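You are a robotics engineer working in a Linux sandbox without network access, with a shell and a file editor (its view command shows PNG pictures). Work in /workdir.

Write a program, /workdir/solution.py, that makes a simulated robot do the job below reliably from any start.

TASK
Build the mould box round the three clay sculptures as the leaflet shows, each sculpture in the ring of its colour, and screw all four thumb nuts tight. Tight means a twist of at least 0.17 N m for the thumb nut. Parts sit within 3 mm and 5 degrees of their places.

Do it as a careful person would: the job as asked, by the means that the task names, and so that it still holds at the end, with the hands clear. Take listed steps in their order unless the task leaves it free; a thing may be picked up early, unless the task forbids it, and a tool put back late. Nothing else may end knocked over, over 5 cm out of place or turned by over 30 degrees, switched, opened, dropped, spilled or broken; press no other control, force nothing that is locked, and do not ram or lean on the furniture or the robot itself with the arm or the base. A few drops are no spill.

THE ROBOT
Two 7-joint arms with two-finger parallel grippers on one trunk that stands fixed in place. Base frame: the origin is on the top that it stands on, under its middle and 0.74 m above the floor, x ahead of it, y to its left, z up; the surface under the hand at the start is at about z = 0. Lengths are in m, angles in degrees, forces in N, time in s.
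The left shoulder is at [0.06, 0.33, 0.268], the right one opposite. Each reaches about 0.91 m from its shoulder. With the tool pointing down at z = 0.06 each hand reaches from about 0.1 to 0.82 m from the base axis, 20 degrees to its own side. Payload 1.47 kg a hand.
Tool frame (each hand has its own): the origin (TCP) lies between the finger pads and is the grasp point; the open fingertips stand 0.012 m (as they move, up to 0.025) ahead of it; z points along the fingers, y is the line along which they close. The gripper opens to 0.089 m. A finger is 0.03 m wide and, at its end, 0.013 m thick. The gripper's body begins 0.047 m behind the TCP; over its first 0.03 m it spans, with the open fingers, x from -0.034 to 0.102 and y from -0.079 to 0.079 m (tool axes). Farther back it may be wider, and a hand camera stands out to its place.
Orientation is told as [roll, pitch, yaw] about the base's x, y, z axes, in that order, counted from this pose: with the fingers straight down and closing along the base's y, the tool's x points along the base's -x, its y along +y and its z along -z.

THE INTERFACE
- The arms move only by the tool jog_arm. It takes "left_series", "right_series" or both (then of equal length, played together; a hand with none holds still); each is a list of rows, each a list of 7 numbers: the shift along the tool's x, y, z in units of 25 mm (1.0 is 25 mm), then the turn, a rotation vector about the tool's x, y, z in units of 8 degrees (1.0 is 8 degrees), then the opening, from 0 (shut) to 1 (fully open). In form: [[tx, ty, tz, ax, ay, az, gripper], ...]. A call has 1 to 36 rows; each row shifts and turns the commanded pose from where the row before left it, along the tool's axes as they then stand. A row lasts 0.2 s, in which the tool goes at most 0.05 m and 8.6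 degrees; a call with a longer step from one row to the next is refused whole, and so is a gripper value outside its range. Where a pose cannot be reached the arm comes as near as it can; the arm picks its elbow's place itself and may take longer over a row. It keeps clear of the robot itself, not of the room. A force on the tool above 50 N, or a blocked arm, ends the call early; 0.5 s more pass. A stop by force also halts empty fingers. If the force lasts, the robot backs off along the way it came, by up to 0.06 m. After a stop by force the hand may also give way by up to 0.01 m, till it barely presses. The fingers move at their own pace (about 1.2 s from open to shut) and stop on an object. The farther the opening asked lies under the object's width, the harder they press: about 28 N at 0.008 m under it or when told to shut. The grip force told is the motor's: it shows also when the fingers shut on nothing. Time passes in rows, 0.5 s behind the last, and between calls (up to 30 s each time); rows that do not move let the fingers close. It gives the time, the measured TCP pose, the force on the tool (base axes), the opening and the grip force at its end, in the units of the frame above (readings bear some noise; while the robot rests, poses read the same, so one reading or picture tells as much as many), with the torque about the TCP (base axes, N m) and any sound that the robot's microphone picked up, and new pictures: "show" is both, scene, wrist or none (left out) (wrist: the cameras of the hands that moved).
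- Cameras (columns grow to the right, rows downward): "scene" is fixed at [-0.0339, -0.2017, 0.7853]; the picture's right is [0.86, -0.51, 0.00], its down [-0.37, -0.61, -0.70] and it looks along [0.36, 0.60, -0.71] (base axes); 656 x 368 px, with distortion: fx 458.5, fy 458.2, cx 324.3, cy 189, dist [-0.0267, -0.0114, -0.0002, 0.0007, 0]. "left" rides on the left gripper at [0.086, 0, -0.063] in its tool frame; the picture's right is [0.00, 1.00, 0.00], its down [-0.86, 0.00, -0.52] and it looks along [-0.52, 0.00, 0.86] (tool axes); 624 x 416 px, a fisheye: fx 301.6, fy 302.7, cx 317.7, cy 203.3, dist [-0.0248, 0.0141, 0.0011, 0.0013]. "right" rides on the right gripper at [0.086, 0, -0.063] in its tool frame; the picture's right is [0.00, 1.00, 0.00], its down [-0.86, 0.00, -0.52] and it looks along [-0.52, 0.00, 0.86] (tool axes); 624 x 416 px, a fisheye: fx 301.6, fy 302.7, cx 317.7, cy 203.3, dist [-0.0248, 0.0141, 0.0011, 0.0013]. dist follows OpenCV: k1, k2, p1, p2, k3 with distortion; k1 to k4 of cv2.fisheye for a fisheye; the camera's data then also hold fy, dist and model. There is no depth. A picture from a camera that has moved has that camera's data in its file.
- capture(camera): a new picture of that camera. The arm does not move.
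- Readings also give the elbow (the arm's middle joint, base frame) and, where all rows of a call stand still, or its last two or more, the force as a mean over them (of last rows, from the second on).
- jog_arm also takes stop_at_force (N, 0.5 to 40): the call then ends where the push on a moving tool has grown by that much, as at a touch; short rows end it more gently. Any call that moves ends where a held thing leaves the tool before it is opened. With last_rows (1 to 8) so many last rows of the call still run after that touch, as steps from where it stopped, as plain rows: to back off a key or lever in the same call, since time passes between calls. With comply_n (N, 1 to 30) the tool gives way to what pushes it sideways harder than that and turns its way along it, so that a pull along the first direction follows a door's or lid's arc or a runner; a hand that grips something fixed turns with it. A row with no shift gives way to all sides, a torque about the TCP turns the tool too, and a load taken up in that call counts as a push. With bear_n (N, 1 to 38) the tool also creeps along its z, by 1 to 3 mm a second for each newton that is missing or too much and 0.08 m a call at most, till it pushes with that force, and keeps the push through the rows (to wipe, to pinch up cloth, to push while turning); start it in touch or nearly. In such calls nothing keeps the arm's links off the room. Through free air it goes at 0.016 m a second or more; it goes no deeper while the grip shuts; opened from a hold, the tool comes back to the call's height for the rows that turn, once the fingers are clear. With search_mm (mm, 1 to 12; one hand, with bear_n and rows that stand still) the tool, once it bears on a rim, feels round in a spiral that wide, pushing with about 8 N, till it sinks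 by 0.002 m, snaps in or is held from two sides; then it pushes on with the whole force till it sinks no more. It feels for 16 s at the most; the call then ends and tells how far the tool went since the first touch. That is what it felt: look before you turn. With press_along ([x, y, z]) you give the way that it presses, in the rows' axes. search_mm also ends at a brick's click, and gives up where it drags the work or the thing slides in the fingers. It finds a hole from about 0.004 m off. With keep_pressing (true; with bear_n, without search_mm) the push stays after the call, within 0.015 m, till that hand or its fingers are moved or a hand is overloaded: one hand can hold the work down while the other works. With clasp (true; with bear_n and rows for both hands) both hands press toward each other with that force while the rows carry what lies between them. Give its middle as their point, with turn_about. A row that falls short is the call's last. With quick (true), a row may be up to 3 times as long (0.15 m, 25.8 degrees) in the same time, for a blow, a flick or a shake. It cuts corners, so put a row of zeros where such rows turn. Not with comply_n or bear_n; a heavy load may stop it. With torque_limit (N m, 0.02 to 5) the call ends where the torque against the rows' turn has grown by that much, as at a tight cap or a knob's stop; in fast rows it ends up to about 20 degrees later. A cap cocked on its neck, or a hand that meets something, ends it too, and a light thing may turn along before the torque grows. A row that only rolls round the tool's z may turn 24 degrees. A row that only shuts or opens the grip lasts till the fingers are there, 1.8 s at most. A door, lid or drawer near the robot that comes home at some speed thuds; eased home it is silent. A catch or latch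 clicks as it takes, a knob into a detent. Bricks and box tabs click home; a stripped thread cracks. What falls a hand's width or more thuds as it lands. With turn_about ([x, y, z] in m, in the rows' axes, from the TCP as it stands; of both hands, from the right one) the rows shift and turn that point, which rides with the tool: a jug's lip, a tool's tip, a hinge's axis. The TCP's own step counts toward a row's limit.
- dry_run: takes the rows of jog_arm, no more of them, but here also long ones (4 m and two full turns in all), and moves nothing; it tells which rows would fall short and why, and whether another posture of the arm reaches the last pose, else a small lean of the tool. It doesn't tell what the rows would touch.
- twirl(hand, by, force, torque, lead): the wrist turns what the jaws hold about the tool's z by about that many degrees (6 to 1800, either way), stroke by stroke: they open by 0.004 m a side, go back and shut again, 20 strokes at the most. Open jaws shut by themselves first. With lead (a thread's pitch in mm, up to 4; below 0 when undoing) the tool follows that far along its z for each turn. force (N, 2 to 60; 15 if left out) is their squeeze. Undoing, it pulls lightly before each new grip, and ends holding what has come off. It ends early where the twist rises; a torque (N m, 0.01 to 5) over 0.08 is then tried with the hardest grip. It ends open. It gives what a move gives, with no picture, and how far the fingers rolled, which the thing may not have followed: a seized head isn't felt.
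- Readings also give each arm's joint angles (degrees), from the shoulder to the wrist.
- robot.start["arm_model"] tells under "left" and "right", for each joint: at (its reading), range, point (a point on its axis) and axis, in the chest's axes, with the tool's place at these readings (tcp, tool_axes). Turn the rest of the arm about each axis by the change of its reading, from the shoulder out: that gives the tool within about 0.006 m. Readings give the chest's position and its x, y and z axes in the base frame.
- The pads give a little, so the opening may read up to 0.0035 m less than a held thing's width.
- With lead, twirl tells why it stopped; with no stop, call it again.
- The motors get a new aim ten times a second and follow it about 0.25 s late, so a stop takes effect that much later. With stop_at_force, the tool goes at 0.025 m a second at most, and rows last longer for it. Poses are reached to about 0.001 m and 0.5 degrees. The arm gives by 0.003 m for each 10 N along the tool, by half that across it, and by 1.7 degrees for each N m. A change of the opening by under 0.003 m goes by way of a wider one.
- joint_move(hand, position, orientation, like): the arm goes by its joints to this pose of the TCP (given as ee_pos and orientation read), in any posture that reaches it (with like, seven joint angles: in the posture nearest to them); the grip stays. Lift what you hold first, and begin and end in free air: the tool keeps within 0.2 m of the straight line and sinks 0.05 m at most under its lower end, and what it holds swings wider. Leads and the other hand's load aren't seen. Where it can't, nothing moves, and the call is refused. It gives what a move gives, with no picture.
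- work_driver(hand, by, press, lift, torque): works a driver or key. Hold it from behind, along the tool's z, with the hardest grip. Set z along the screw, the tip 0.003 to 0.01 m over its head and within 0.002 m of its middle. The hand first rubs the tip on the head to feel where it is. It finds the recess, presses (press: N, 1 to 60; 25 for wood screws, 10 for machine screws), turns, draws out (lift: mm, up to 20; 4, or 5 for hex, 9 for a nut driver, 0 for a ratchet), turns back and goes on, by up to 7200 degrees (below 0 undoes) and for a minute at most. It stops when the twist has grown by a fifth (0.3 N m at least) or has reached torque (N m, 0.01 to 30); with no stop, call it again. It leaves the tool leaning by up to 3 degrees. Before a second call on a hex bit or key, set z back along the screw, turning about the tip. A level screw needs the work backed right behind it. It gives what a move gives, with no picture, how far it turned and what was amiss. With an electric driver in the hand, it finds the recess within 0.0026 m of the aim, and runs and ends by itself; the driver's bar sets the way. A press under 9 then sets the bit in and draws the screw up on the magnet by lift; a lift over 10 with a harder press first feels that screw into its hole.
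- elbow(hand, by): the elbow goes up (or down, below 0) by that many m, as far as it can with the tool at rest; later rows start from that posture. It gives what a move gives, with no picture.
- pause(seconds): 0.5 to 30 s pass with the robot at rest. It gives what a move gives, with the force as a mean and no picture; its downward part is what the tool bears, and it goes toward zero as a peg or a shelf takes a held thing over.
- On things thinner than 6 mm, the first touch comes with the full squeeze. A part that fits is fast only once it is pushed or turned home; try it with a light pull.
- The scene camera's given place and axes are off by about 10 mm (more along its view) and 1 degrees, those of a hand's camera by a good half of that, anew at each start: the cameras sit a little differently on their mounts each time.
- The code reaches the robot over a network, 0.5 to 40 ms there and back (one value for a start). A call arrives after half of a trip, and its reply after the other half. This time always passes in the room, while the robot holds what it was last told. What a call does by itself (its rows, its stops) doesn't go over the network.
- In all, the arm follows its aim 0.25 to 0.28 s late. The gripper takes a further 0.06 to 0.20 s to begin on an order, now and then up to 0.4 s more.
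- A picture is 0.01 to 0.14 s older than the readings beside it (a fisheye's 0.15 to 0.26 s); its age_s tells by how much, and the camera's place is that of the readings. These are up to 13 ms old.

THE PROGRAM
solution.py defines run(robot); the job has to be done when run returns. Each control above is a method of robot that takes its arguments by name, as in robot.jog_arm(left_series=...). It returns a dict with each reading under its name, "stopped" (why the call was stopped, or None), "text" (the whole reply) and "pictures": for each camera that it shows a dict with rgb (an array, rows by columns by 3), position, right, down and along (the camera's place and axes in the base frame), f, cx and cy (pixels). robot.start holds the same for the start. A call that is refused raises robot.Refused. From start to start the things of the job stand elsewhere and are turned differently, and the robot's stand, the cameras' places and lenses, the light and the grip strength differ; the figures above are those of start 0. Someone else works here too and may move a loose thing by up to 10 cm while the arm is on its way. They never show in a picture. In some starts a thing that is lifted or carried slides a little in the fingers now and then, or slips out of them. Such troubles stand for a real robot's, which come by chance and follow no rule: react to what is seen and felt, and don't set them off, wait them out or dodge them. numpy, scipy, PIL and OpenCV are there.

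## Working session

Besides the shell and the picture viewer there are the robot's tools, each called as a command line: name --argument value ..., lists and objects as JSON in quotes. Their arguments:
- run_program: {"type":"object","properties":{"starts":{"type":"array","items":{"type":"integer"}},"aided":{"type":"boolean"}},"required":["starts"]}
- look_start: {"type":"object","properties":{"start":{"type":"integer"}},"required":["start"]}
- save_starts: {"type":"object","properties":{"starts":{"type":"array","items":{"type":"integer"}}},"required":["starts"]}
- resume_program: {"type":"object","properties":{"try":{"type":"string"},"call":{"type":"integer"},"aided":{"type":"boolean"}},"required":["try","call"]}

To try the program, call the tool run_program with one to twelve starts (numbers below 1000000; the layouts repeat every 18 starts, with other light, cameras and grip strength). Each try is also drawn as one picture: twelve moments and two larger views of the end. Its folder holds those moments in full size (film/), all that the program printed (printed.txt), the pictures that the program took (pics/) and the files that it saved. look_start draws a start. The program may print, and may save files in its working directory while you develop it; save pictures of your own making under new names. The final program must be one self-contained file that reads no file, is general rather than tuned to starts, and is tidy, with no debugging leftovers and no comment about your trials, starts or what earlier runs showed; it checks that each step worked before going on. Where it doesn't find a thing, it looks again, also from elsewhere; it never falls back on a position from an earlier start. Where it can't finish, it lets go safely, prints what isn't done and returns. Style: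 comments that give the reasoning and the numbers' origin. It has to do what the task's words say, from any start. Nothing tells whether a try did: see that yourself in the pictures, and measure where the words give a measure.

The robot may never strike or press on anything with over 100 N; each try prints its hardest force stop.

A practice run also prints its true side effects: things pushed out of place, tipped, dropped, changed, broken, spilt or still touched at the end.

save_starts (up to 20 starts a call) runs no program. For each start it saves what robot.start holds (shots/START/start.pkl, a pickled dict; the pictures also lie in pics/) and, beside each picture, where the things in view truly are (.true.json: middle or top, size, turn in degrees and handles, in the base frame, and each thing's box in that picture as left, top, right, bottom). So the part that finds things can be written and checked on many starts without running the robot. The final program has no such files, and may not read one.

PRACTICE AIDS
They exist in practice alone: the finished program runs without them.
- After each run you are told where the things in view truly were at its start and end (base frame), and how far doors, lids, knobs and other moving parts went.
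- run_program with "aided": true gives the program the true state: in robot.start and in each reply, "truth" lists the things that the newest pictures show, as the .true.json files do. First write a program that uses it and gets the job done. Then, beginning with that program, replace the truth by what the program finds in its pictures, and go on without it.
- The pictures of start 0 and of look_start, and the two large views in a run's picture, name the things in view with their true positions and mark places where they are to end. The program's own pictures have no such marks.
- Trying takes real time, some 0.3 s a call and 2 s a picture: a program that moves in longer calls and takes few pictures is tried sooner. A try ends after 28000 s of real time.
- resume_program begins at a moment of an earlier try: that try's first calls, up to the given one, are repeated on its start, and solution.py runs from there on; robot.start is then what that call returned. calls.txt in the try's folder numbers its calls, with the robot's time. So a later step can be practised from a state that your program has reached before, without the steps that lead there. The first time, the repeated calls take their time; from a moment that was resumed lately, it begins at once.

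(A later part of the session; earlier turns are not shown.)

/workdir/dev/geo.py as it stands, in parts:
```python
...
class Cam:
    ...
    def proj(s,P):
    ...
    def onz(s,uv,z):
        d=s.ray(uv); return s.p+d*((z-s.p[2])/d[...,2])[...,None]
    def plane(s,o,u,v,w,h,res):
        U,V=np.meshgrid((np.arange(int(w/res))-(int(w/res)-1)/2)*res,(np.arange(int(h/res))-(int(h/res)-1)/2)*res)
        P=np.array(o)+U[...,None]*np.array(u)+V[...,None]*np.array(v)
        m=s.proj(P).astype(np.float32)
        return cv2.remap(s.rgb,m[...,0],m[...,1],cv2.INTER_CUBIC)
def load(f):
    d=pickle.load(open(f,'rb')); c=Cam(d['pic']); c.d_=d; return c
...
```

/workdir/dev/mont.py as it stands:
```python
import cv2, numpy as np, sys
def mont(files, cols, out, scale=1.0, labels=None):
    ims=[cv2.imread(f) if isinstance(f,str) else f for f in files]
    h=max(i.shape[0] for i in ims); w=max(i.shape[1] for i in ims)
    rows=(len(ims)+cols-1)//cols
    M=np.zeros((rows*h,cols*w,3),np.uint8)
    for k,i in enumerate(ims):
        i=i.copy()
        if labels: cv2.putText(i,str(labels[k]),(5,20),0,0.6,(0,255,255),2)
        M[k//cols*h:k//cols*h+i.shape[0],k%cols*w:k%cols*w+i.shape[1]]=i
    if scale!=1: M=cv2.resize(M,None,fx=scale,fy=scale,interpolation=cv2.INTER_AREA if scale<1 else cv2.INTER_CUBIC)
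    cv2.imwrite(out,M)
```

```bash
cd /workdir; cat runs/005*/log.txt | sed 's/left hand would fall short//; s/degrees/d/g; s/the arm would//g'
```

```text
go [ 0.35 -0.3   0.38] err [-0.1  0.4 -0.3] rot [0. 0. 0.] F [ 0.4  0.3 -0.1] T [-0.01  0.01  0.07] w 0.0885 q [30.9, -36.9, -16.0, 122.9, -9.6, 92.9, -162.5]
go [0.38 0.33 0.28] err [ 0.4 -0.9  0.6] rot [ 0.19 -0.12 -0.1 ] F [0.  0.2 0.1] T [-0.02  0.02  0.02] w 0.0889 q [-21.8, -33.0, 17.7, 136.8, 9.6, 75.0, 110.6]
go [0.38 0.33 0.28] err [-0.2  0.1 -0.1] rot [ 0.    0.14 -0.1 ] F [0.  0.  0.2] T [-0.02  0.01  0.03] w 0.0889 q [-25.2, -33.4, 20.0, 136.7, 11.3, 75.5, 123.7]
-45 0.1 : row 1, 2, 3, 4 (row 1:  meet the robot's body; short by 0.035 m and 0.0 d; no clear posture reaches the last pose from here)
-45 0.12 : row 1, 2, 3, 4 (row 1:  meet the robot's body; short by 0.016 m and 0.0 d; no clear posture reaches the last pose from here)
-45 0.14 : row 3, 4 (row 3:  meet the robot's body; short by 0.044 m and 0.0 d; another posture of the arm reaches the last pose)
-45 0.16 : row 3, 4 (row 3:  meet the robot's body; short by 0.031 m and 0.0 d; another posture of the arm reaches the last pose)
-45 0.18 : row 3, 4 (row 3:  meet the robot's body; short by 0.009 m and 0.0 d; no clear posture reaches the last pose from here; it does with the tool turned by [-11.0, 11.0, 0.0] d about the base axes)
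-45 0.21 every row is in reach
go [0.38 0.33 0.28] err [-0.1  1.1 -0.1] rot [-0.2 -0.   0.3] F [-0.8 -0.2 -0.4] T [ 0.   -0.04 -0.03] w 0.0889 q [-15.4, -32.0, 12.1, 137.0, 6.8, 74.5, 83.4]
-90 0.1 : row 1, 2, 3, 4 (row 1:  meet the robot's body; short by 0.046 m and 0.0 d; no clear posture reaches the last pose from here)
-90 0.12 : row 1, 2, 3, 4 (row 1:  meet the robot's body; short by 0.025 m and 0.0 d; no clear posture reaches the last pose from here)
-90 0.14 : row 1, 2, 3, 4 (row 1:  meet the robot's body; short by 0.004 m and 0.0 d; no clear posture reaches the last pose from here; it does with the tool turned by [0.0, 30.0, 0.0] d about the base axes)
-90 0.16 : row 3, 4 (row 3:  meet the robot's body; short by 0.01 m and 0.0 d; no clear posture reaches the last pose from here; it does with the tool turned by [0.0, 15.0, 0.0] d about the base axes)
-90 0.18 : row 4 (row 4:  meet the robot's body; short by 0.019 m and 0.0 d; another posture of the arm reaches the last pose)
-90 0.21 every row is in reach
go [0.38 0.33 0.28] err [-0.6  0.  -0.4] rot [-0.14  0.14  0.1 ] F [-0.3  0.  -0.1] T [-0.01 -0.04 -0.04] w 0.0889 q [-5.8, -31.3, 4.6, 137.1, 2.6, 74.3, 42.6]
-135 0.1 : row 1, 2, 3, 4 (row 1:  meet the robot's body; short by 0.023 m and 0.0 d; no clear posture reaches the last pose from here)
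-135 0.12 : row 2, 3, 4 (row 2:  meet the robot's body; short by 0.029 m and 0.0 d; no clear posture reaches the last pose from here)
-135 0.14 : row 3, 4 (row 3:  meet the robot's body; short by 0.03 m and 0.0 d; another posture of the arm reaches the last pose)
-135 0.16 : row 4 (row 4:  meet the robot's body; short by 0.051 m and 0.0 d; another posture of the arm reaches the last pose)
-135 0.18 : row 4 (row 4:  meet the robot's body; short by 0.01 m and 0.0 d; another posture of the arm reaches the last pose)
-135 0.21 every row is in reach
go [0.38 0.33 0.28] err [ 0.5 -0.3  0.3] rot [ 0.2 -0.1  0. ] F [-0.3  0.4  0.7] T [-0.01  0.   -0.01] w 0.0889 q [3.7, -31.2, -2.8, 137.0, -1.7, 74.0, 1.7]
-180 0.1 : row 1, 2, 3, 4 (row 1:  meet the robot's body; short by 0.016 m and 0.0 d; no clear posture reaches the last pose from here; it does with the tool turned by [-21.0, 21.0, 0.0] d about the base axes)
-180 0.12 : row 2, 3, 4 (row 2:  meet the robot's body; short by 0.066 m and 0.0 d; no clear posture reaches the last pose from here; it does with the tool turned by [-11.0, 11.0, 0.0] d about the base axes)
-180 0.14 : row 3, 4 (row 3:  meet the robot's body; short by 0.03 m and 0.0 d; another posture of the arm reaches the last pose)
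-180 0.16 : row 4 (row 4:  meet the robot's body; short by 0.051 m and 0.0 d; another posture of the arm reaches the last pose)
-180 0.18 : row 4 (row 4:  meet the robot's body; short by 0.01 m and 0.0 d; another posture of the arm reaches the last pose)
-180 0.21 every row is in reach
go [0.38 0.33 0.28] err [-0.9 -0.4 -0.2] rot [-0.21  0.21 -0.2 ] F [0.3 0.  0.5] T [-0.02  0.   -0.03] w 0.0889 q [13.2, -31.8, -10.7, 137.0, -5.6, 74.6, -39.6]
-225 0.1 : row 1, 2, 3, 4 (row 1:  meet the robot's body; short by 0.016 m and 0.0 d; no clear posture reaches the last pose from here)
-225 0.12 : row 3, 4 (row 3:  meet the robot's body; short by 0.058 m and 0.0 d; no clear posture reaches the last pose from here)
-225 0.14 : row 3, 4 (row 3:  meet the robot's body; short by 0.03 m and 0.0 d; another posture of the arm reaches the last pose)
-225 0.16 : row 4 (row 4:  meet the robot's body; short by 0.051 m and 0.0 d; another posture of the arm reaches the last pose)
-225 0.18 : row 4 (row 4:  meet the robot's body; short by 0.009 m and 0.0 d; another posture of the arm reaches the last pose)
-225 0.21 every row is in reach
go [0.38 0.33 0.28] err [ 1.7 -0.1 -0.1] rot [ 0.  -0.1  0.1] F [-0.5  0.2  0.6] T [ 0.    0.01 -0.03] w 0.0889 q [22.8, -32.8, -18.2, 136.7, -10.1, 75.0, -79.9]
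-270 0.1 : row 1, 2, 3, 4 (row 1:  meet the robot's body; short by 0.056 m and 0.0 d; no clear posture reaches the last pose from here)
-270 0.12 : row 1, 2, 3, 4 (row 1:  meet the robot's body; short by 0.036 m and 0.0 d; no clear posture reaches the last pose from here)
-270 0.14 : row 1, 2, 3, 4 (row 1:  meet the robot's body; short by 0.016 m and 0.0 d; no clear posture reaches the last pose from here; it does with the tool turned by [0.0, 30.0, 0.0] d about the base axes)
-270 0.16 : row 3, 4 (row 3:  meet the robot's body; short by 0.01 m and 0.0 d; no clear posture reaches the last pose from here; it does with the tool turned by [-11.0, 11.0, 0.0] d about the base axes)
-270 0.18 : row 4 (row 4:  meet the robot's body; short by 0.02 m and 0.0 d; another posture of the arm reaches the last pose)
-270 0.21 every row is in reach
go [0.38 0.33 0.28] err [-0.5  0.3 -0.1] rot [-0.14 -0.14  0.1 ] F [ 1.1  0.6 -0.1] T [-0.01  0.    0.01] w 0.0889 q [32.6, -35.5, -25.8, 136.7, -14.9, 76.3, -120.2]
-315 0.1 : row 1, 2, 3, 4 (row 1:  meet the robot's body; short by 0.03 m and 0.0 d; no clear posture reaches the last pose from here)
-315 0.12 : row 1, 2, 3, 4 (row 1:  meet the robot's body; short by 0.009 m and 0.0 d; no clear posture reaches the last pose from here)
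-315 0.14 : row 3, 4 (row 3:  meet the robot's body; short by 0.03 m and 0.0 d; another posture of the arm reaches the last pose)
-315 0.16 : row 4 (row 4:  meet the robot's body; short by 0.051 m and 0.0 d; another posture of the arm reaches the last pose)
-315 0.18 : row 4 (row 4:  meet the robot's body; short by 0.01 m and 0.0 d; another posture of the arm reaches the last pose)
-315 0.21 every row is in reach
```

```bash
cd /workdir; cat > dev/lib0.py <<'E'
import numpy as np, cv2, pickle, sys
from scipy.spatial.transform import Rotation as Rot
np.set_printoptions(suppress=True,linewidth=200)
_log=open('log.txt','w')
def log(*a): print(*a,file=_log,flush=True)
R0=np.diag([-1.,1.,-1.])
def rpy(r=0,p=0,y=0): return Rot.from_euler('xyz',[r,p,y],degrees=True).as_matrix()@R0
CAM=np.array([0.086,0,-0.063])
class Arm:
    def __init__(s,robot,side):
        s.r=robot; s.side=side; s.last=robot.start; s.grip=min(1,s.last[side+'_gripper_width']/0.089); s.sync()
    def sync(s): s.cp=s.p; s.cR=s.R
    @property
    def p(s): return np.array(s.last[s.side+'_ee_pos'])
    @property
    def R(s): return rpy(*s.last[s.side+'_orientation'])
    @property
    def F(s): return np.array(s.last.get(s.side+'_mean force',s.last[s.side+'_ft_force']))
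    @property
    def T(s): return np.array(s.last[s.side+'_wrist_torque'])
    @property
    def w(s): return s.last[s.side+'_gripper_width']
    @property
    def q(s): return s.last[s.side+'_joint angles']
    def rows(s,p,R,p0,Ra,step=0.04,astep=8,grip=None):
        g=s.grip if grip is None else grip
        rv=Rot.from_matrix(Ra.T@R).as_rotvec(degrees=True)
        n=int(max(1,np.ceil(np.linalg.norm(p-p0)/step),np.ceil(np.linalg.norm(rv)/astep)))
        out=[]
        for i in range(n):
            Ri=Ra@Rot.from_rotvec(rv*i/n,degrees=True).as_matrix()
            out.append([*(Ri.T@(p-p0)/n/0.025),*(rv/n/8),g])
        return [[float(x) for x in r] for r in out]
    def jog(s,rows,**k):
        for i in range(0,len(rows),36):
            s.last=s.r.jog_arm(**{s.side+'_series':rows[i:i+36]},**k)
            if s.last['stopped']: log('STOP',s.last['stopped']); break
        return s.last
    def show(s,t=''):
        log(t,'p',(s.p*1000).round(1),'o',s.last[s.side+'_orientation'],'F',s.F.round(1),'T',s.T,'w',s.w,'q',np.round(s.q).astype(int))
    def go(s,p,R=None,step=0.04,grip=None,still=2,quiet=True,**k):
        if grip is not None: s.grip=grip
        p=np.array(p,float); R=s.cR if R is None else R
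        s.jog(s.rows(p,R,s.cp,s.cR,step)+[[0,0,0,0,0,0,s.grip]]*still,**k)
        e=s.p-p; er=Rot.from_matrix(s.R@R.T).as_rotvec(degrees=True)
        s.cp=p; s.cR=R
        bad=np.linalg.norm(e)>0.003 or np.linalg.norm(er)>1
        if s.last['stopped'] or bad: s.sync()
        if bad or not quiet: s.show(f'go err {(e*1000).round(1)} {er.round(1)}')
        return s.last
    def setgrip(s,g,n=1):
        s.grip=g; s.jog([[0,0,0,0,0,0,g]]*n); log('grip',g,s.w,s.last[s.side+'_gripper_force'],s.F)
    def snap(s,name):
        r=s.r.capture(camera=s.side); pic=r['pictures'][s.side]
        pickle.dump(dict(pic=pic,truth=r.get('truth'),p=s.p,R=s.R,w=s.w,q=s.q),open(name+'.pkl','wb'))
        return r
    def look(s,target,dist,R,name):
        along=R@np.array([-0.5159,0,0.8567])
        s.go(np.array(target)-along*dist-R@CAM,R); return s.snap(name)
def thing(robot,name,k=0): 
    t=[t for t in robot.start['truth'] if t['name']==name][k]; return np.array(t['centre']),t['yaw']
def Rz(a): return Rot.from_euler('z',a,degrees=True).as_matrix()
E
cat > dev/e1.py <<'E'
def run(robot):
    a=Arm(robot,'left'); b=Arm(robot,'right')
    b.go([0.35,-0.3,0.38],rpy())
    c,y=thing(robot,'mould box base'); c[2]=0.01
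    a.go([0.33,0.45,0.28],rpy(0,0,0))
    k=0
    for yaw in [0,-45,-90,-135,-180,-225,-270]:
        for pitch,d in [(0,0.27),(20,0.24),(10,0.33)]:
            a.look(c,d,rpy(0,pitch,yaw),f'cal{k}'); k+=1
    a.go([0.33,0.45,0.25],rpy(0,0,-180))
    a.go([0.33,0.45,0.25],rpy(0,0,-90))
    # push the plate's left edge with shut fingers
    p=c+Rz(y)@[-0.125,0,0]
    a.go([p[0],p[1],0.2],rpy(0,0,y),grip=0)
    a.go([p[0],p[1],0.06])
    a.go([p[0],p[1],0.0],stop_at_force=3,quiet=False)
    a.go(a.p+[0,0,0.004],quiet=False)
    a.go(a.p+Rz(y)@[0.03,0,0],stop_at_force=25,quiet=False)
    a.go(a.p+Rz(y)@[-0.02,0,0],quiet=False)
    a.go([p[0],p[1],0.2])
E
cat dev/lib0.py dev/e1.py > solution.py
```

```text
(no output)
```

run_program --starts '[1]' --aided true

```text
start 1: the program ran to its end; ended at 62 s after 53 calls; force stops 0; side effects: none; picture: runs/006_start1/film.png
truly, at the start (base frame, m): mould box base middle [0.346, 0.433, 0.057], turned -100.0 degrees; clay cottage middle [0.192, 0.29, 0.028], turned -89.0 degrees; clay pumpkin middle [0.108, 0.209, 0.017], turned -60.0 degrees; clay acorn middle [0.198, 0.166, 0.019], turned -79.0 degrees; corner post middle [0.409, 0.275, 0.048], turned -90.0 degrees; corner post middle [0.409, 0.223, 0.048], turned -90.0 degrees; corner post middle [0.409, 0.171, 0.048], turned -90.0 degrees; corner post middle [0.409, 0.119, 0.048], turned -90.0 degrees; short wall middle [0.17, 0.707, 0.045], turned -100.0 degrees; short wall middle [0.212, 0.699, 0.045], turned -100.0 degrees; long wall middle [0.253, 0.692, 0.045], turned -100.0 degrees; long wall middle [0.294, 0.685, 0.045], turned -100.0 degrees; clamp frame middle [0.456, 0.67, 0.018], turned -78.0 degrees; pouring funnel middle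 [0.279, 0.232, 0.039], turned -90.0 degrees; depth pin middle [0.279, 0.152, 0.031], turned -90.0 degrees; thumb nut middle [0.346, 0.281, 0.015], turned -90.0 degrees
truly, at the end (base frame, m): mould box base middle [0.344, 0.414, 0.057], turned -100.0 degrees; clay cottage middle [0.192, 0.29, 0.028], turned -89.0 degrees; clay pumpkin middle [0.108, 0.209, 0.017], turned -60.0 degrees; clay acorn middle [0.198, 0.166, 0.019], turned -79.0 degrees; corner post middle [0.409, 0.275, 0.048], turned -90.0 degrees; corner post middle [0.409, 0.223, 0.048], turned -90.0 degrees; corner post middle [0.409, 0.171, 0.048], turned -90.0 degrees; corner post middle [0.409, 0.119, 0.048], turned -90.0 degrees; short wall middle [0.17, 0.707, 0.045], turned -100.0 degrees; short wall middle [0.212, 0.699, 0.045], turned -100.0 degrees; long wall middle [0.253, 0.692, 0.045], turned -100.0 degrees; long wall middle [0.294, 0.685, 0.045], turned -100.0 degrees; clamp frame middle [0.456, 0.67, 0.018], turned -78.0 degrees; pouring funnel middle [0.279, 0.232, 0.039], turned -90.0 degrees; depth pin middle [0.279, 0.152, 0.031], turned -90.0 degrees; thumb nut middle [0.346, 0.281, 0.015], turned -90.0 degrees
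```

save_starts --starts '[18,19,31,1003]'

```text
shots/18: start.pkl, pics/000_scene.true.json, pics/000_right.true.json, pics/000_left.true.json
shots/19: start.pkl, pics/000_scene.true.json, pics/000_right.true.json, pics/000_left.true.json
shots/31: start.pkl, pics/000_scene.true.json, pics/000_right.true.json, pics/000_left.true.json
shots/1003: start.pkl, pics/000_scene.true.json, pics/000_right.true.json, pics/000_left.true.json
```

```bash
cd /workdir; cat runs/006*/log.txt; python3 -c "
import json,pickle
for i in [0,18,1,19,13,31,1003]:
    d=pickle.load(open(f'shots/{i}/start.pkl','rb'))
    print('---',i,d['left_ee_pos'],d['right_ee_pos'],d['pictures']['scene']['position'],d['pictures']['left']['f'],d['pictures']['left']['rgb'].shape)
    print('; '.join(f\"{t['centre'][0]:.3f},{t['centre'][1]:.3f},{t['yaw']:.0f}\" for t in json.load(open(f'shots/{i}/pics/000_scene.true.json'))['things'][:5]))
"
```

```text
STOP stopped in row 2 (left hand): the force on the tool changed by as much as was asked; the commanded pose now lies on the row's line, as far along as the tool got
go err [-1.3  0.1 24.2] [-0.1  0.  -0. ] p [366.4 556.2  24.2] o [0.0, -0.1, -100.0] F [-0.2 -0.9  1.1] T [0.   0.02 0.02] w 0.0 q [-48   8  11 148  -4  25  46]
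go err [ 1.2  0.1 -0.9] [-0.   0.   0.1] p [367.6 556.3  27.3] o [0.0, -0.1, -99.9] F [0.3 0.1 0. ] T [ 0.   -0.02 -0.02] w 0.0 q [-48   8  11 147  -3  25  46]
go err [2.3 2.9 1.8] [ 0.3 -0.4  0.3] p [364.7 529.7  29.1] o [0.3, 0.3, -99.7] F [0.3 7.1 1.3] T [ 0.06 -0.02 -0.02] w 0.0 q [-46   5  13 151  -3  24  49]
go err [-1.7 -4.2 -2.6] [-0.4  0.4 -0.2] p [366.5 545.2  26.5] o [0.0, -0.2, -99.9] F [ 0.4  0.3 -0. ] T [-0.01 -0.02  0.01] w 0.0 q [-47   7  12 149  -3  25  47]
--- 0 [0.3238, 0.4653, 0.3872] [0.3849, 0.0712, 0.3798] [-0.0339 -0.2017  0.7853] 301.6 (416, 624, 3)
0.265,0.440,-92; 0.208,0.282,-103; 0.102,0.194,-81; 0.168,0.142,-71; 0.447,0.272,-99
--- 18 [0.2961, 0.4387, 0.3989] [0.3173, 0.0444, 0.3925] [0.0815 0.9927 0.8807] 301.6 (416, 624, 3)
0.265,0.441,-92; 0.208,0.282,-103; 0.102,0.194,-81; 0.168,0.142,-71; 0.447,0.272,-99
--- 1 [0.1859, 0.7101, 0.331] [0.4628, 0.0114, 0.3496] [0.1358 1.1732 0.651 ] 301.6 (416, 624, 3)
0.346,0.433,-100; 0.192,0.290,-89; 0.108,0.209,-60; 0.198,0.166,-79; 0.409,0.275,-90
--- 19 [0.3926, 0.4267, 0.3925] [0.5231, 0.0058, 0.3003] [-0.0103  1.2843  1.0875] 301.6 (416, 624, 3)
0.347,0.433,-100; 0.193,0.290,-89; 0.108,0.209,-60; 0.198,0.166,-79; 0.409,0.275,-90
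--- 13 [0.3693, 0.279, 0.3736] [0.3821, -0.0852, 0.3638] [0.0077 0.3112 1.0466] 301.6 (416, 624, 3)
0.329,0.046,-94; 0.120,-0.134,-90; 0.199,-0.084,-116; 0.206,-0.156,-84; 0.451,-0.131,-97
--- 31 [0.4204, 0.2589, 0.3474] [0.3799, -0.0955, 0.3056] [-0.0247 -0.8107  0.3496] 301.6 (416, 624, 3)
0.329,0.046,-94; 0.120,-0.134,-90; 0.199,-0.084,-116; 0.206,-0.156,-83; 0.451,-0.131,-97
--- 1003 [0.3344, 0.2041, 0.3847] [0.3811, -0.0907, 0.2913] [-0.1742 -0.9248  1.4881] 301.6 (416, 624, 3)
0.329,0.046,-94; 0.120,-0.134,-90; 0.199,-0.084,-116; 0.206,-0.156,-83; 0.451,-0.131,-97
```

```bash
cd /workdir/dev; python3 -c "
from mont import *
from geo import *
d='../runs/006_start1/'
y=np.radians(-100); u=np.array([np.cos(y),np.sin(y),0]); v=np.array([-u[1],u[0],0])
ims=[]
for k in [0,1,4,7,10,13,16,19,20]:
    c=load(d+f'cal{k}.pkl'); ims.append(c.plane([0.346,0.433,0.01],u,-v,0.25,0.19,0.0005)[...,::-1])
mont(ims,3,'../v/a.png')
"
```

```text
(no output)
```

View /workdir/v/a.png

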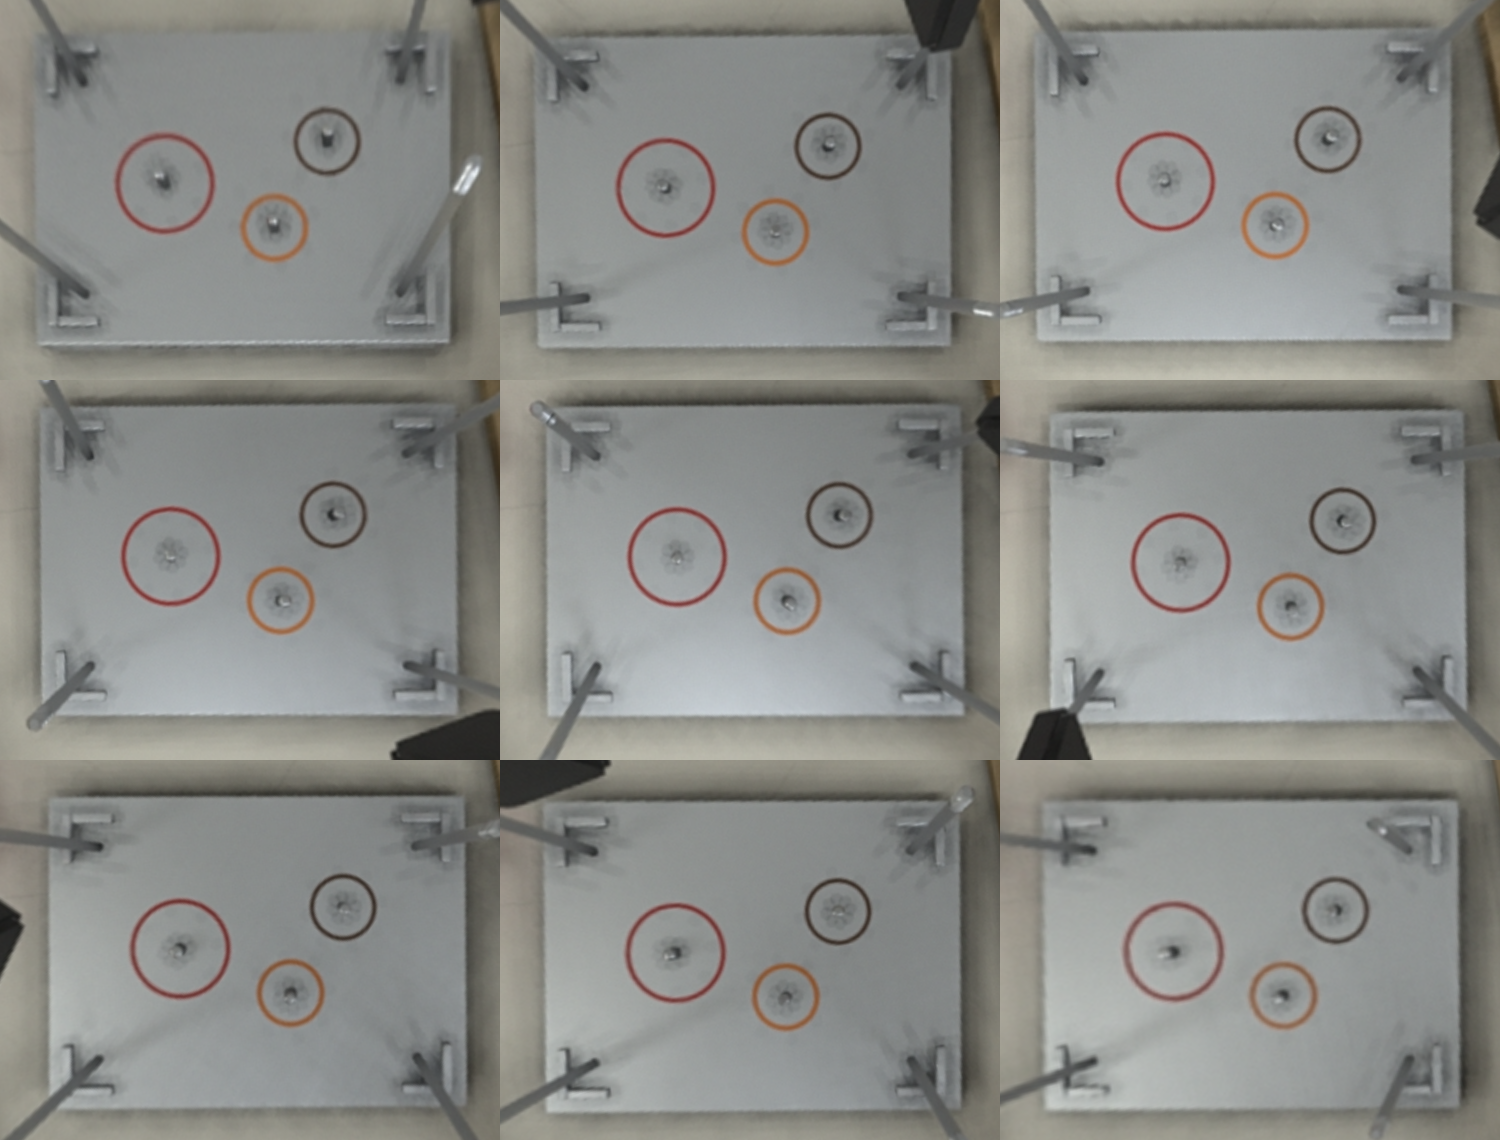

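```bash
cd /workdir/dev; cat > ba1.py <<'E'
import sys,glob
from geo import *
from scipy.optimize import least_squares
from scipy.spatial.transform import Rotation as Rot
np.set_printoptions(suppress=True,precision=3,linewidth=200)
def Rz(a): return Rot.from_euler('z',a,degrees=True).as_matrix()
def setcal(c,cal):
    if not hasattr(c,'p0'): c.p0=c.p.copy(); c.R0=c.R.copy(); c.f0=c.f.copy(); c.c0=c.c.copy()
    c.p=c.p0+c.R0@cal[:3]*1e-3; c.R=c.R0@Rot.from_rotvec(cal[3:6],degrees=True).as_matrix()
    if len(cal)>6: c.f=c.f0*(1+cal[6]/100); c.c=c.c0+cal[7:9]
def samp(c,uv):
    uv=uv.astype(np.float32); return cv2.remap(c.rgb.astype(np.float32),uv[...,0],uv[...,1],cv2.INTER_LINEAR)
A=np.linspace(0,2*np.pi,48,endpoint=False); E=np.stack([np.cos(A),np.sin(A),0*A],1)
def ringpts(pose,ring,dr=0):
    P=np.array([ring[0],ring[1],0])+E[:,None]*(ring[2]+np.atleast_1d(dr))[None,:,None]
    return (P@Rz(pose[2]).T+[pose[0],pose[1],pose[3]])*1e-3
def measure(c,pose,ring,reach):
    dr=np.arange(-reach,reach+.01,0.1); S=samp(c,c.proj(ringpts(pose,ring,dr)))
    S=S**1.0
    bg=np.percentile(S[...,2],80,axis=1)[:,None]; d=bg-S[...,2]
    k=d.argmax(1); m=d.max(1)
    w=np.clip(d-0.4*m[:,None],0,None)*(abs(dr[None]-dr[k][:,None])<2)
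    r=(w*dr).sum(1)/w.sum(1)
    P=np.stack([ringpts(pose,ring,r[i])[i,0] for i in range(len(A))])
    return c.proj(P),m>15
def solve(cams,pose,rings,ncal=6,it=(8,5,3,3)):
    cal=np.zeros(ncal)
    for reach in it:
        for c in cams: setcal(c,cal)
        obs=[[measure(c,pose,r,reach) for r in rings] for c in cams]
        def res(x,parts=False):
            out=[]
            for c,o in zip(cams,obs):
                setcal(c,x[:ncal]); oo=[]
                for j,(uv,ok) in enumerate(o):
                    P=(c.onz(uv,x[ncal]*1e-3)*1e3-[pose[0],pose[1],0])@Rz(pose[2]); r=x[ncal+1+3*j:ncal+4+3*j]
                    oo.append(((np.hypot(P[:,0]-r[0],P[:,1]-r[1])-r[2])*ok))
                out.append(np.concatenate(oo))
            return out if parts else np.concatenate(out)
        s=least_squares(res,np.r_[cal,pose[3],np.ravel(rings)],loss='soft_l1',f_scale=0.2)
        cal=s.x[:ncal]; pose[3]=s.x[ncal]; rings=s.x[ncal+1:].reshape(3,3)
        print('cal',cal,'z',pose[3],'rms',np.sqrt(np.mean(s.fun**2)))
    print(rings)
    for o in res(s.x,True):
        o=o.reshape(3,-1); print((2*(o@E[:,:2])/len(A)).ravel().round(2),o.mean(1).round(2))
    return cal,pose,rings
if __name__=='__main__':
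    d='../runs/006_start1/'
    cams=[load(d+f'cal{k}.pkl') for k in range(21)]
    cal,pose,rings=solve(cams,[346,433,-100,10.],[[-40,3,24],[15,-19,16],[42,24,16]])
    pickle.dump((cal,pose,rings),open('cal1.pkl','wb'))
E
time python3 ba1.py
```

```text
cal [-5.935  2.874  0.753  0.329  0.447  0.135] z 14.826275761999126 rms 0.7560500499701087
cal [-5.939  2.872  0.602  0.328  0.446  0.128] z 14.829882263071259 rms 0.24031126920758303
cal [-5.942  2.874  0.605  0.329  0.447  0.133] z 14.82980004637166 rms 0.24026680355219862
cal [-5.941  2.874  0.602  0.329  0.447  0.132] z 14.829780084536385 rms 0.24020258033141756
[[-37.639   2.506  23.207]
 [ 16.166 -19.132  15.235]
 [ 41.836  22.764  15.247]]
[-0.06 -0.03 -0.03 -0.09 -0.05 -0.04] [ 0.02 -0.    0.  ]
[ 0.33 -0.18  0.26 -0.18  0.23 -0.29] [-0.01 -0.03 -0.02]
[-0.2  -0.28 -0.13 -0.31 -0.13 -0.3 ] [ 0.03  0.01 -0.01]
[0.08 0.07 0.09 0.09 0.15 0.17] [ 0.03 -0.   -0.  ]
[-0.02 -0.15 -0.12 -0.14 -0.11 -0.2 ] [-0.03 -0.02 -0.  ]
[-0.14 -0.07 -0.11 -0.07 -0.09 -0.06] [ 0.   -0.02 -0.01]
[0.01 0.03 0.05 0.07 0.13 0.14] [0.02 0.   0.02]
[0.26 0.24 0.16 0.25 0.22 0.22] [-0.05 -0.    0.02]
[-0.07  0.16 -0.06  0.18 -0.01  0.16] [-0.01 -0.01 -0.  ]
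[ 0.04 -0.05  0.    0.02 -0.07 -0.01] [-0.04 -0.   -0.  ]
[0.2  0.2  0.14 0.2  0.18 0.18] [-0.04  0.02  0.03]
[ 0.26 -0.16  0.25 -0.19  0.27 -0.22] [-0.02 -0.01 -0.01]
[0.09 0.12 0.08 0.14 0.04 0.16] [0.   0.01 0.  ]
[-0.13 -0.18 -0.19 -0.23 -0.23 -0.25] [-0.03  0.03  0.  ]
[-0.38 -0.04 -0.28 -0.09 -0.25 -0.01] [0.03 0.03 0.03]
[-0.01  0.13  0.02  0.22 -0.01  0.28] [ 0.01 -0.   -0.  ]
[ 0.01  0.01  0.07 -0.12  0.13 -0.06] [0.05 0.05 0.03]
[-0.93 -0.56 -0.82 -0.68 -0.72 -0.57] [0.04 0.02 0.02]
[-0.28  0.2  -0.2   0.3  -0.3   0.27] [ 0.01 -0.01 -0.02]
[ 0.02 -0.01 -0.03  0.01 -0.08 -0.09] [-0.01 -0.01 -0.03]
[0.48 0.19 0.45 0.16 0.44 0.13] [-0.01 -0.01 -0.02]
real	0m13.792s
user	0m9.609s
sys	0m4.680s
```

```bash
cd /workdir; cat > dev/e1.py <<'E'
def run(robot):
    a=Arm(robot,'left'); b=Arm(robot,'right')
    c,y=thing(robot,'mould box base'); c[2]=0.014
    b.go([0.35,-0.3,0.38],rpy(0,0,-60))
    a.go([0.33,0.45,0.28],rpy(0,0,-60))
    def see(name,t,d,R,zs=0.22):
        along=R@np.array([-0.5159,0,0.8567]); q=np.array(t)-along*d-R@CAM
        if a.cp[2]<zs: a.go([a.cp[0],a.cp[1],zs],still=0)
        a.go([q[0],q[1],max(zs,q[2])],R,still=0); a.go(q,still=4); a.snap(name)
    # touch the plate top
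    p=c+Rz(y)@[0,0.04,0]
    a.go([p[0],p[1],0.2],rpy(0,0,y+20),grip=0); a.go([p[0],p[1],0.08],rpy(0,0,y)); a.go([p[0],p[1],0.048]);a.go([p[0],p[1],0.028],step=0.001,stop_at_force=3,quiet=False)
    a.go([p[0],p[1],0.2]); a.setgrip(1)
    rod=c+Rz(y)@[0.079,0.053,0.09]
    see('rodA',rod,0.12,rpy(0,0,-60)); see('rodB',rod,0.12,rpy(0,-15,-100))
    see('pegA',c+Rz(y)@[0.0,0.0,0.0],0.2,rpy(0,-10,y)); see('pegB',c+Rz(y)@[0.07,-0.04,0.0],0.2,rpy(0,0,y))
    p0,_=thing(robot,'corner post',0); p0[2]=0.088
    see('postA',p0,0.12,rpy(0,15,-90)); see('postB',p0,0.13,rpy(0,0,-45))
    n,_=thing(robot,'thumb nut'); see('nutA',n+[0,-0.02,0],0.2,rpy(0,15,-90)); 
    f,_=thing(robot,'pouring funnel'); see('funA',f+[0,-0.03,0],0.17,rpy(0,-10,-90)); see('funB',f+[0.0,-0.03,0],0.19,rpy(0,15,-150))
    see('scA',[0.19,0.2,0.02],0.25,rpy(0,-10,-160))
    fr,fy=thing(robot,'clamp frame'); see('frA',fr,0.2,rpy(0,20,-90)); see('frB',fr,0.2,rpy(0,0,0));see('frC',fr,0.22,rpy(0,10,-150))
    w,wy=thing(robot,'long wall',0); see('wA',w,0.2,rpy(0,10,wy));see('wB',w,0.22,rpy(0,0,wy+90));see('wC',w,0.22,rpy(0,0,wy+45))
    # gripper from the side
    a.go([0.33,0.45,0.25],rpy(0,0,-90)); a.go([0.35,0.25,0.2],rpy(0,0,-180))
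    R=rpy(0,-50,90)
    b.go([0.35,-0.25,0.33],rpy(0,0,0)); b.go([0.35,-0.15,0.33],rpy(0,-25,45))
    b.look([0.35,0.25,0.27],0.33,R,'side0'); b.show('b')
    def both(name):
        r=robot.capture(camera='right'); pickle.dump(dict(pic=r['pictures']['right'],p=a.p,R=a.R,w=a.w),open(name+'.pkl','wb'))
    both('gx1')
    a.setgrip(0.3); both('gx2')
    a.go(a.cp,rpy(0,0,-90)); both('gy2'); a.setgrip(0.7); both('gy3'); a.setgrip(1); both('gy1'); a.setgrip(0); both('gy0')
E
cat dev/lib0.py dev/e1.py > solution.py
```

```text
(no output)
```

run_program --starts '[1]' --aided true

```text
start 1: the program ran to its end; ended at 121 s after 89 calls; force stops 0; side effects: none; picture: runs/008_start1/film.png
truly, at the start (base frame, m): mould box base middle [0.346, 0.433, 0.057], turned -100.0 degrees; clay cottage middle [0.192, 0.29, 0.028], turned -89.0 degrees; clay pumpkin middle [0.108, 0.209, 0.017], turned -60.0 degrees; clay acorn middle [0.198, 0.166, 0.019], turned -79.0 degrees; corner post middle [0.409, 0.275, 0.048], turned -90.0 degrees; corner post middle [0.409, 0.223, 0.048], turned -90.0 degrees; corner post middle [0.409, 0.171, 0.048], turned -90.0 degrees; corner post middle [0.409, 0.119, 0.048], turned -90.0 degrees; short wall middle [0.17, 0.707, 0.045], turned -100.0 degrees; short wall middle [0.212, 0.699, 0.045], turned -100.0 degrees; long wall middle [0.253, 0.692, 0.045], turned -100.0 degrees; long wall middle [0.294, 0.685, 0.045], turned -100.0 degrees; clamp frame middle [0.456, 0.67, 0.018], turned -78.0 degrees; pouring funnel middle [0.279, 0.232, 0.039], turned -90.0 degrees; depth pin middle [0.279, 0.152, 0.031], turned -90.0 degrees; thumb nut middle [0.346, 0.281, 0.015], turned -90.0 degrees
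truly, at the end (base frame, m): mould box base middle [0.346, 0.433, 0.057], turned -100.0 degrees; clay cottage middle [0.192, 0.29, 0.028], turned -89.0 degrees; clay pumpkin middle [0.108, 0.209, 0.017], turned -60.0 degrees; clay acorn middle [0.198, 0.166, 0.019], turned -79.0 degrees; corner post middle [0.409, 0.275, 0.048], turned -90.0 degrees; corner post middle [0.409, 0.223, 0.048], turned -90.0 degrees; corner post middle [0.409, 0.171, 0.048], turned -90.0 degrees; corner post middle [0.409, 0.119, 0.048], turned -90.0 degrees; short wall middle [0.17, 0.707, 0.045], turned -100.0 degrees; short wall middle [0.212, 0.699, 0.045], turned -100.0 degrees; long wall middle [0.253, 0.692, 0.045], turned -100.0 degrees; long wall middle [0.294, 0.685, 0.045], turned -100.0 degrees; clamp frame middle [0.456, 0.67, 0.018], turned -78.0 degrees; pouring funnel middle [0.279, 0.232, 0.039], turned -90.0 degrees; depth pin middle [0.279, 0.152, 0.031], turned -90.0 degrees; thumb nut middle [0.346, 0.281, 0.015], turned -90.0 degrees
```

```bash
cd /workdir; cat runs/007*/log.txt; ls runs
```

```text
002_start0
003_start0
004_start3
005_start3
006_start1
008_start1cat: 'runs/007*/log.txt': No such file or directory
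```

```bash
cd /workdir; cat runs/008*/log.txt; cd dev; python3 -c "
from mont import *
from geo import *
d='../runs/008_start1/'
N=['side0','gx1','gx2','gy2','gy3','gy1','gy0']
mont([load(d+n+'.pkl').rgb[::-1,::-1,::-1] for n in N[1:]],3,'../v/a.png',labels=N[1:])
N=['rodA','rodB','pegA','pegB','postA','postB','nutA','funA','funB']
mont([load(d+n+'.pkl').rgb[::-1,::-1,::-1] for n in N],3,'../v/b.png',labels=N)
"
```

```text
STOP stopped in row 12 (left hand): the force on the tool changed by as much as was asked; the commanded pose now lies on the row's line, as far along as the tool got
go err [ 0.7  0.6 10.5] [-0.1 -0.2  0.1] p [386.1 426.7  38.5] o [0.2, -0.1, -99.9] F [0.3 0.3 0.3] T [ 0.02 -0.04  0.04] w 0.0 q [-41  -1  24 156   1  25  62]
grip 1 0.0888 0.1 [-0.06 -0.05  0.11]
go err [-0.6 -3.3 -0.5] [ 0.1  0.3 -0.1] p [381.6 329.9 148.2] o [-0.3, -15.0, -100.0] F [ 0.2 -0.  -0.4] T [ 0.   -0.01 -0.03] w 0.0888 q [-29 -20  20 149  24  58  55]
go err [1.5 2.9 1.8] [ 0.1 -0.3 -0.2] p [353.7 471.1 221.8] o [0.3, -9.8, -100.3] F [ 0.8 -0.3 -0.5] T [0.02 0.01 0.01] w 0.0888 q [-39 -23   8 139  11  70  43]
go err [ 1.1 -2.3 -2.5] [0.1 0.5 0.2] p [410.1 239.1 217.5] o [-0.5, 15.1, -89.9] F [ 0.9  0.6 -0.3] T [ 0.    0.02 -0.01] w 0.0888 q [-42 -32  58 135  12  68  95]
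go err [0.6 2.8 1.4] [-0.2 -0.3 -0.2] p [409.6 244.2 221.4] o [-0.2, 14.9, -90.0] F [ 0.  -1.  -0.2] T [-0.03  0.02  0.  ] w 0.0888 q [-41 -32  56 135  12  68  95]
go err [-2.9 -1.3 -0.5] [ 0.2 -0.1  0.2] p [419.5 260.3 219.5] o [0.2, 0.1, -44.8] F [ 0.6 -0.3 -0.2] T [-0.03  0.01  0.02] w 0.0888 q [-49 -34  52 136  28  68 122]
go err [1.  3.6 0.8] [ 0.  -0.  -0.3] p [280.  221.6 120.9] o [0.0, -10.0, -90.3] F [ 0.4 -0.2 -0.3] T [ 0.01  0.   -0.01] w 0.0888 q [-14 -50  37 169  44  60  77]
go err [ 1.2 -3.2  1. ] [-0.1  0.1  0.1] p [267.9 191.7 139.5] o [0.0, 14.9, -149.9] F [ 0.1 -0.1 -0.4] T [-0.01  0.01 -0.02] w 0.0888 q [  6 -58  45 170  29  55  50]
go err [-0.8  3.3 -3.2] [-0.2  0.1  0.3] p [455.2 652.4 216.8] o [-0.1, 19.8, -89.7] F [-0.8  0.1  0.5] T [ 0.01 -0.01 -0.01] w 0.0888 q [-41   1   8 121 -23  49  71]
go err [-1.3 -4.4 -1.3] [ 0.  -0.3 -0.2] p [454.7 644.7 218.7] o [0.2, 19.8, -89.8] F [-0.7 -1.   0.3] T [-0.02  0.06  0.02] w 0.0888 q [-39   0   6 122 -22  49  71]
go err [0.1 3.3 0.7] [ 0.1 -0.  -0.1] p [460.7 675.9 220.7] o [-0.1, 10.1, -150.1] F [ 0.5 -0.1 -0.5] T [-0.02  0.   -0.01] w 0.0888 q [-51   5  10 115   1  50 -12]
go err [-2.1 -2.6  0.8] [0.1 0.3 0.2] p [347.9 247.4 200.8] o [-0.1, -0.3, -179.8] F [-0.2 -0.3 -0.1] T [0.02 0.01 0.  ] w 0.0888 q [-13 -36  26 150  17  64   1]
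b p [350.   26.3 347.2] o [0.1, -49.8, 90.0] F [ 0.4 -0.1 -0.4] T [0.06 0.   0.01] w 0.0885 q [ 139 -101  -54  135  -75   73 -175]
grip 0.3 0.0271 0.0 [-0.04  0.23  0.13]
go err [2.6 1.7 0.3] [-0.1 -0.1 -0.1] p [350.5 249.1 201.1] o [0.1, -0.1, -90.1] F [-0.1 -0.1  0.2] T [-0.01 -0.02 -0.01] w 0.0271 q [-34 -45  43 149  31  70  78]
grip 0.7 0.062 0.1 [ 0.3  -0.07 -0.01]
grip 1 0.0887 0.2 [ 0.03  0.02 -0.01]
grip 0 0.0002 22.1 [ 0.01 -0.17 -0.21]
```

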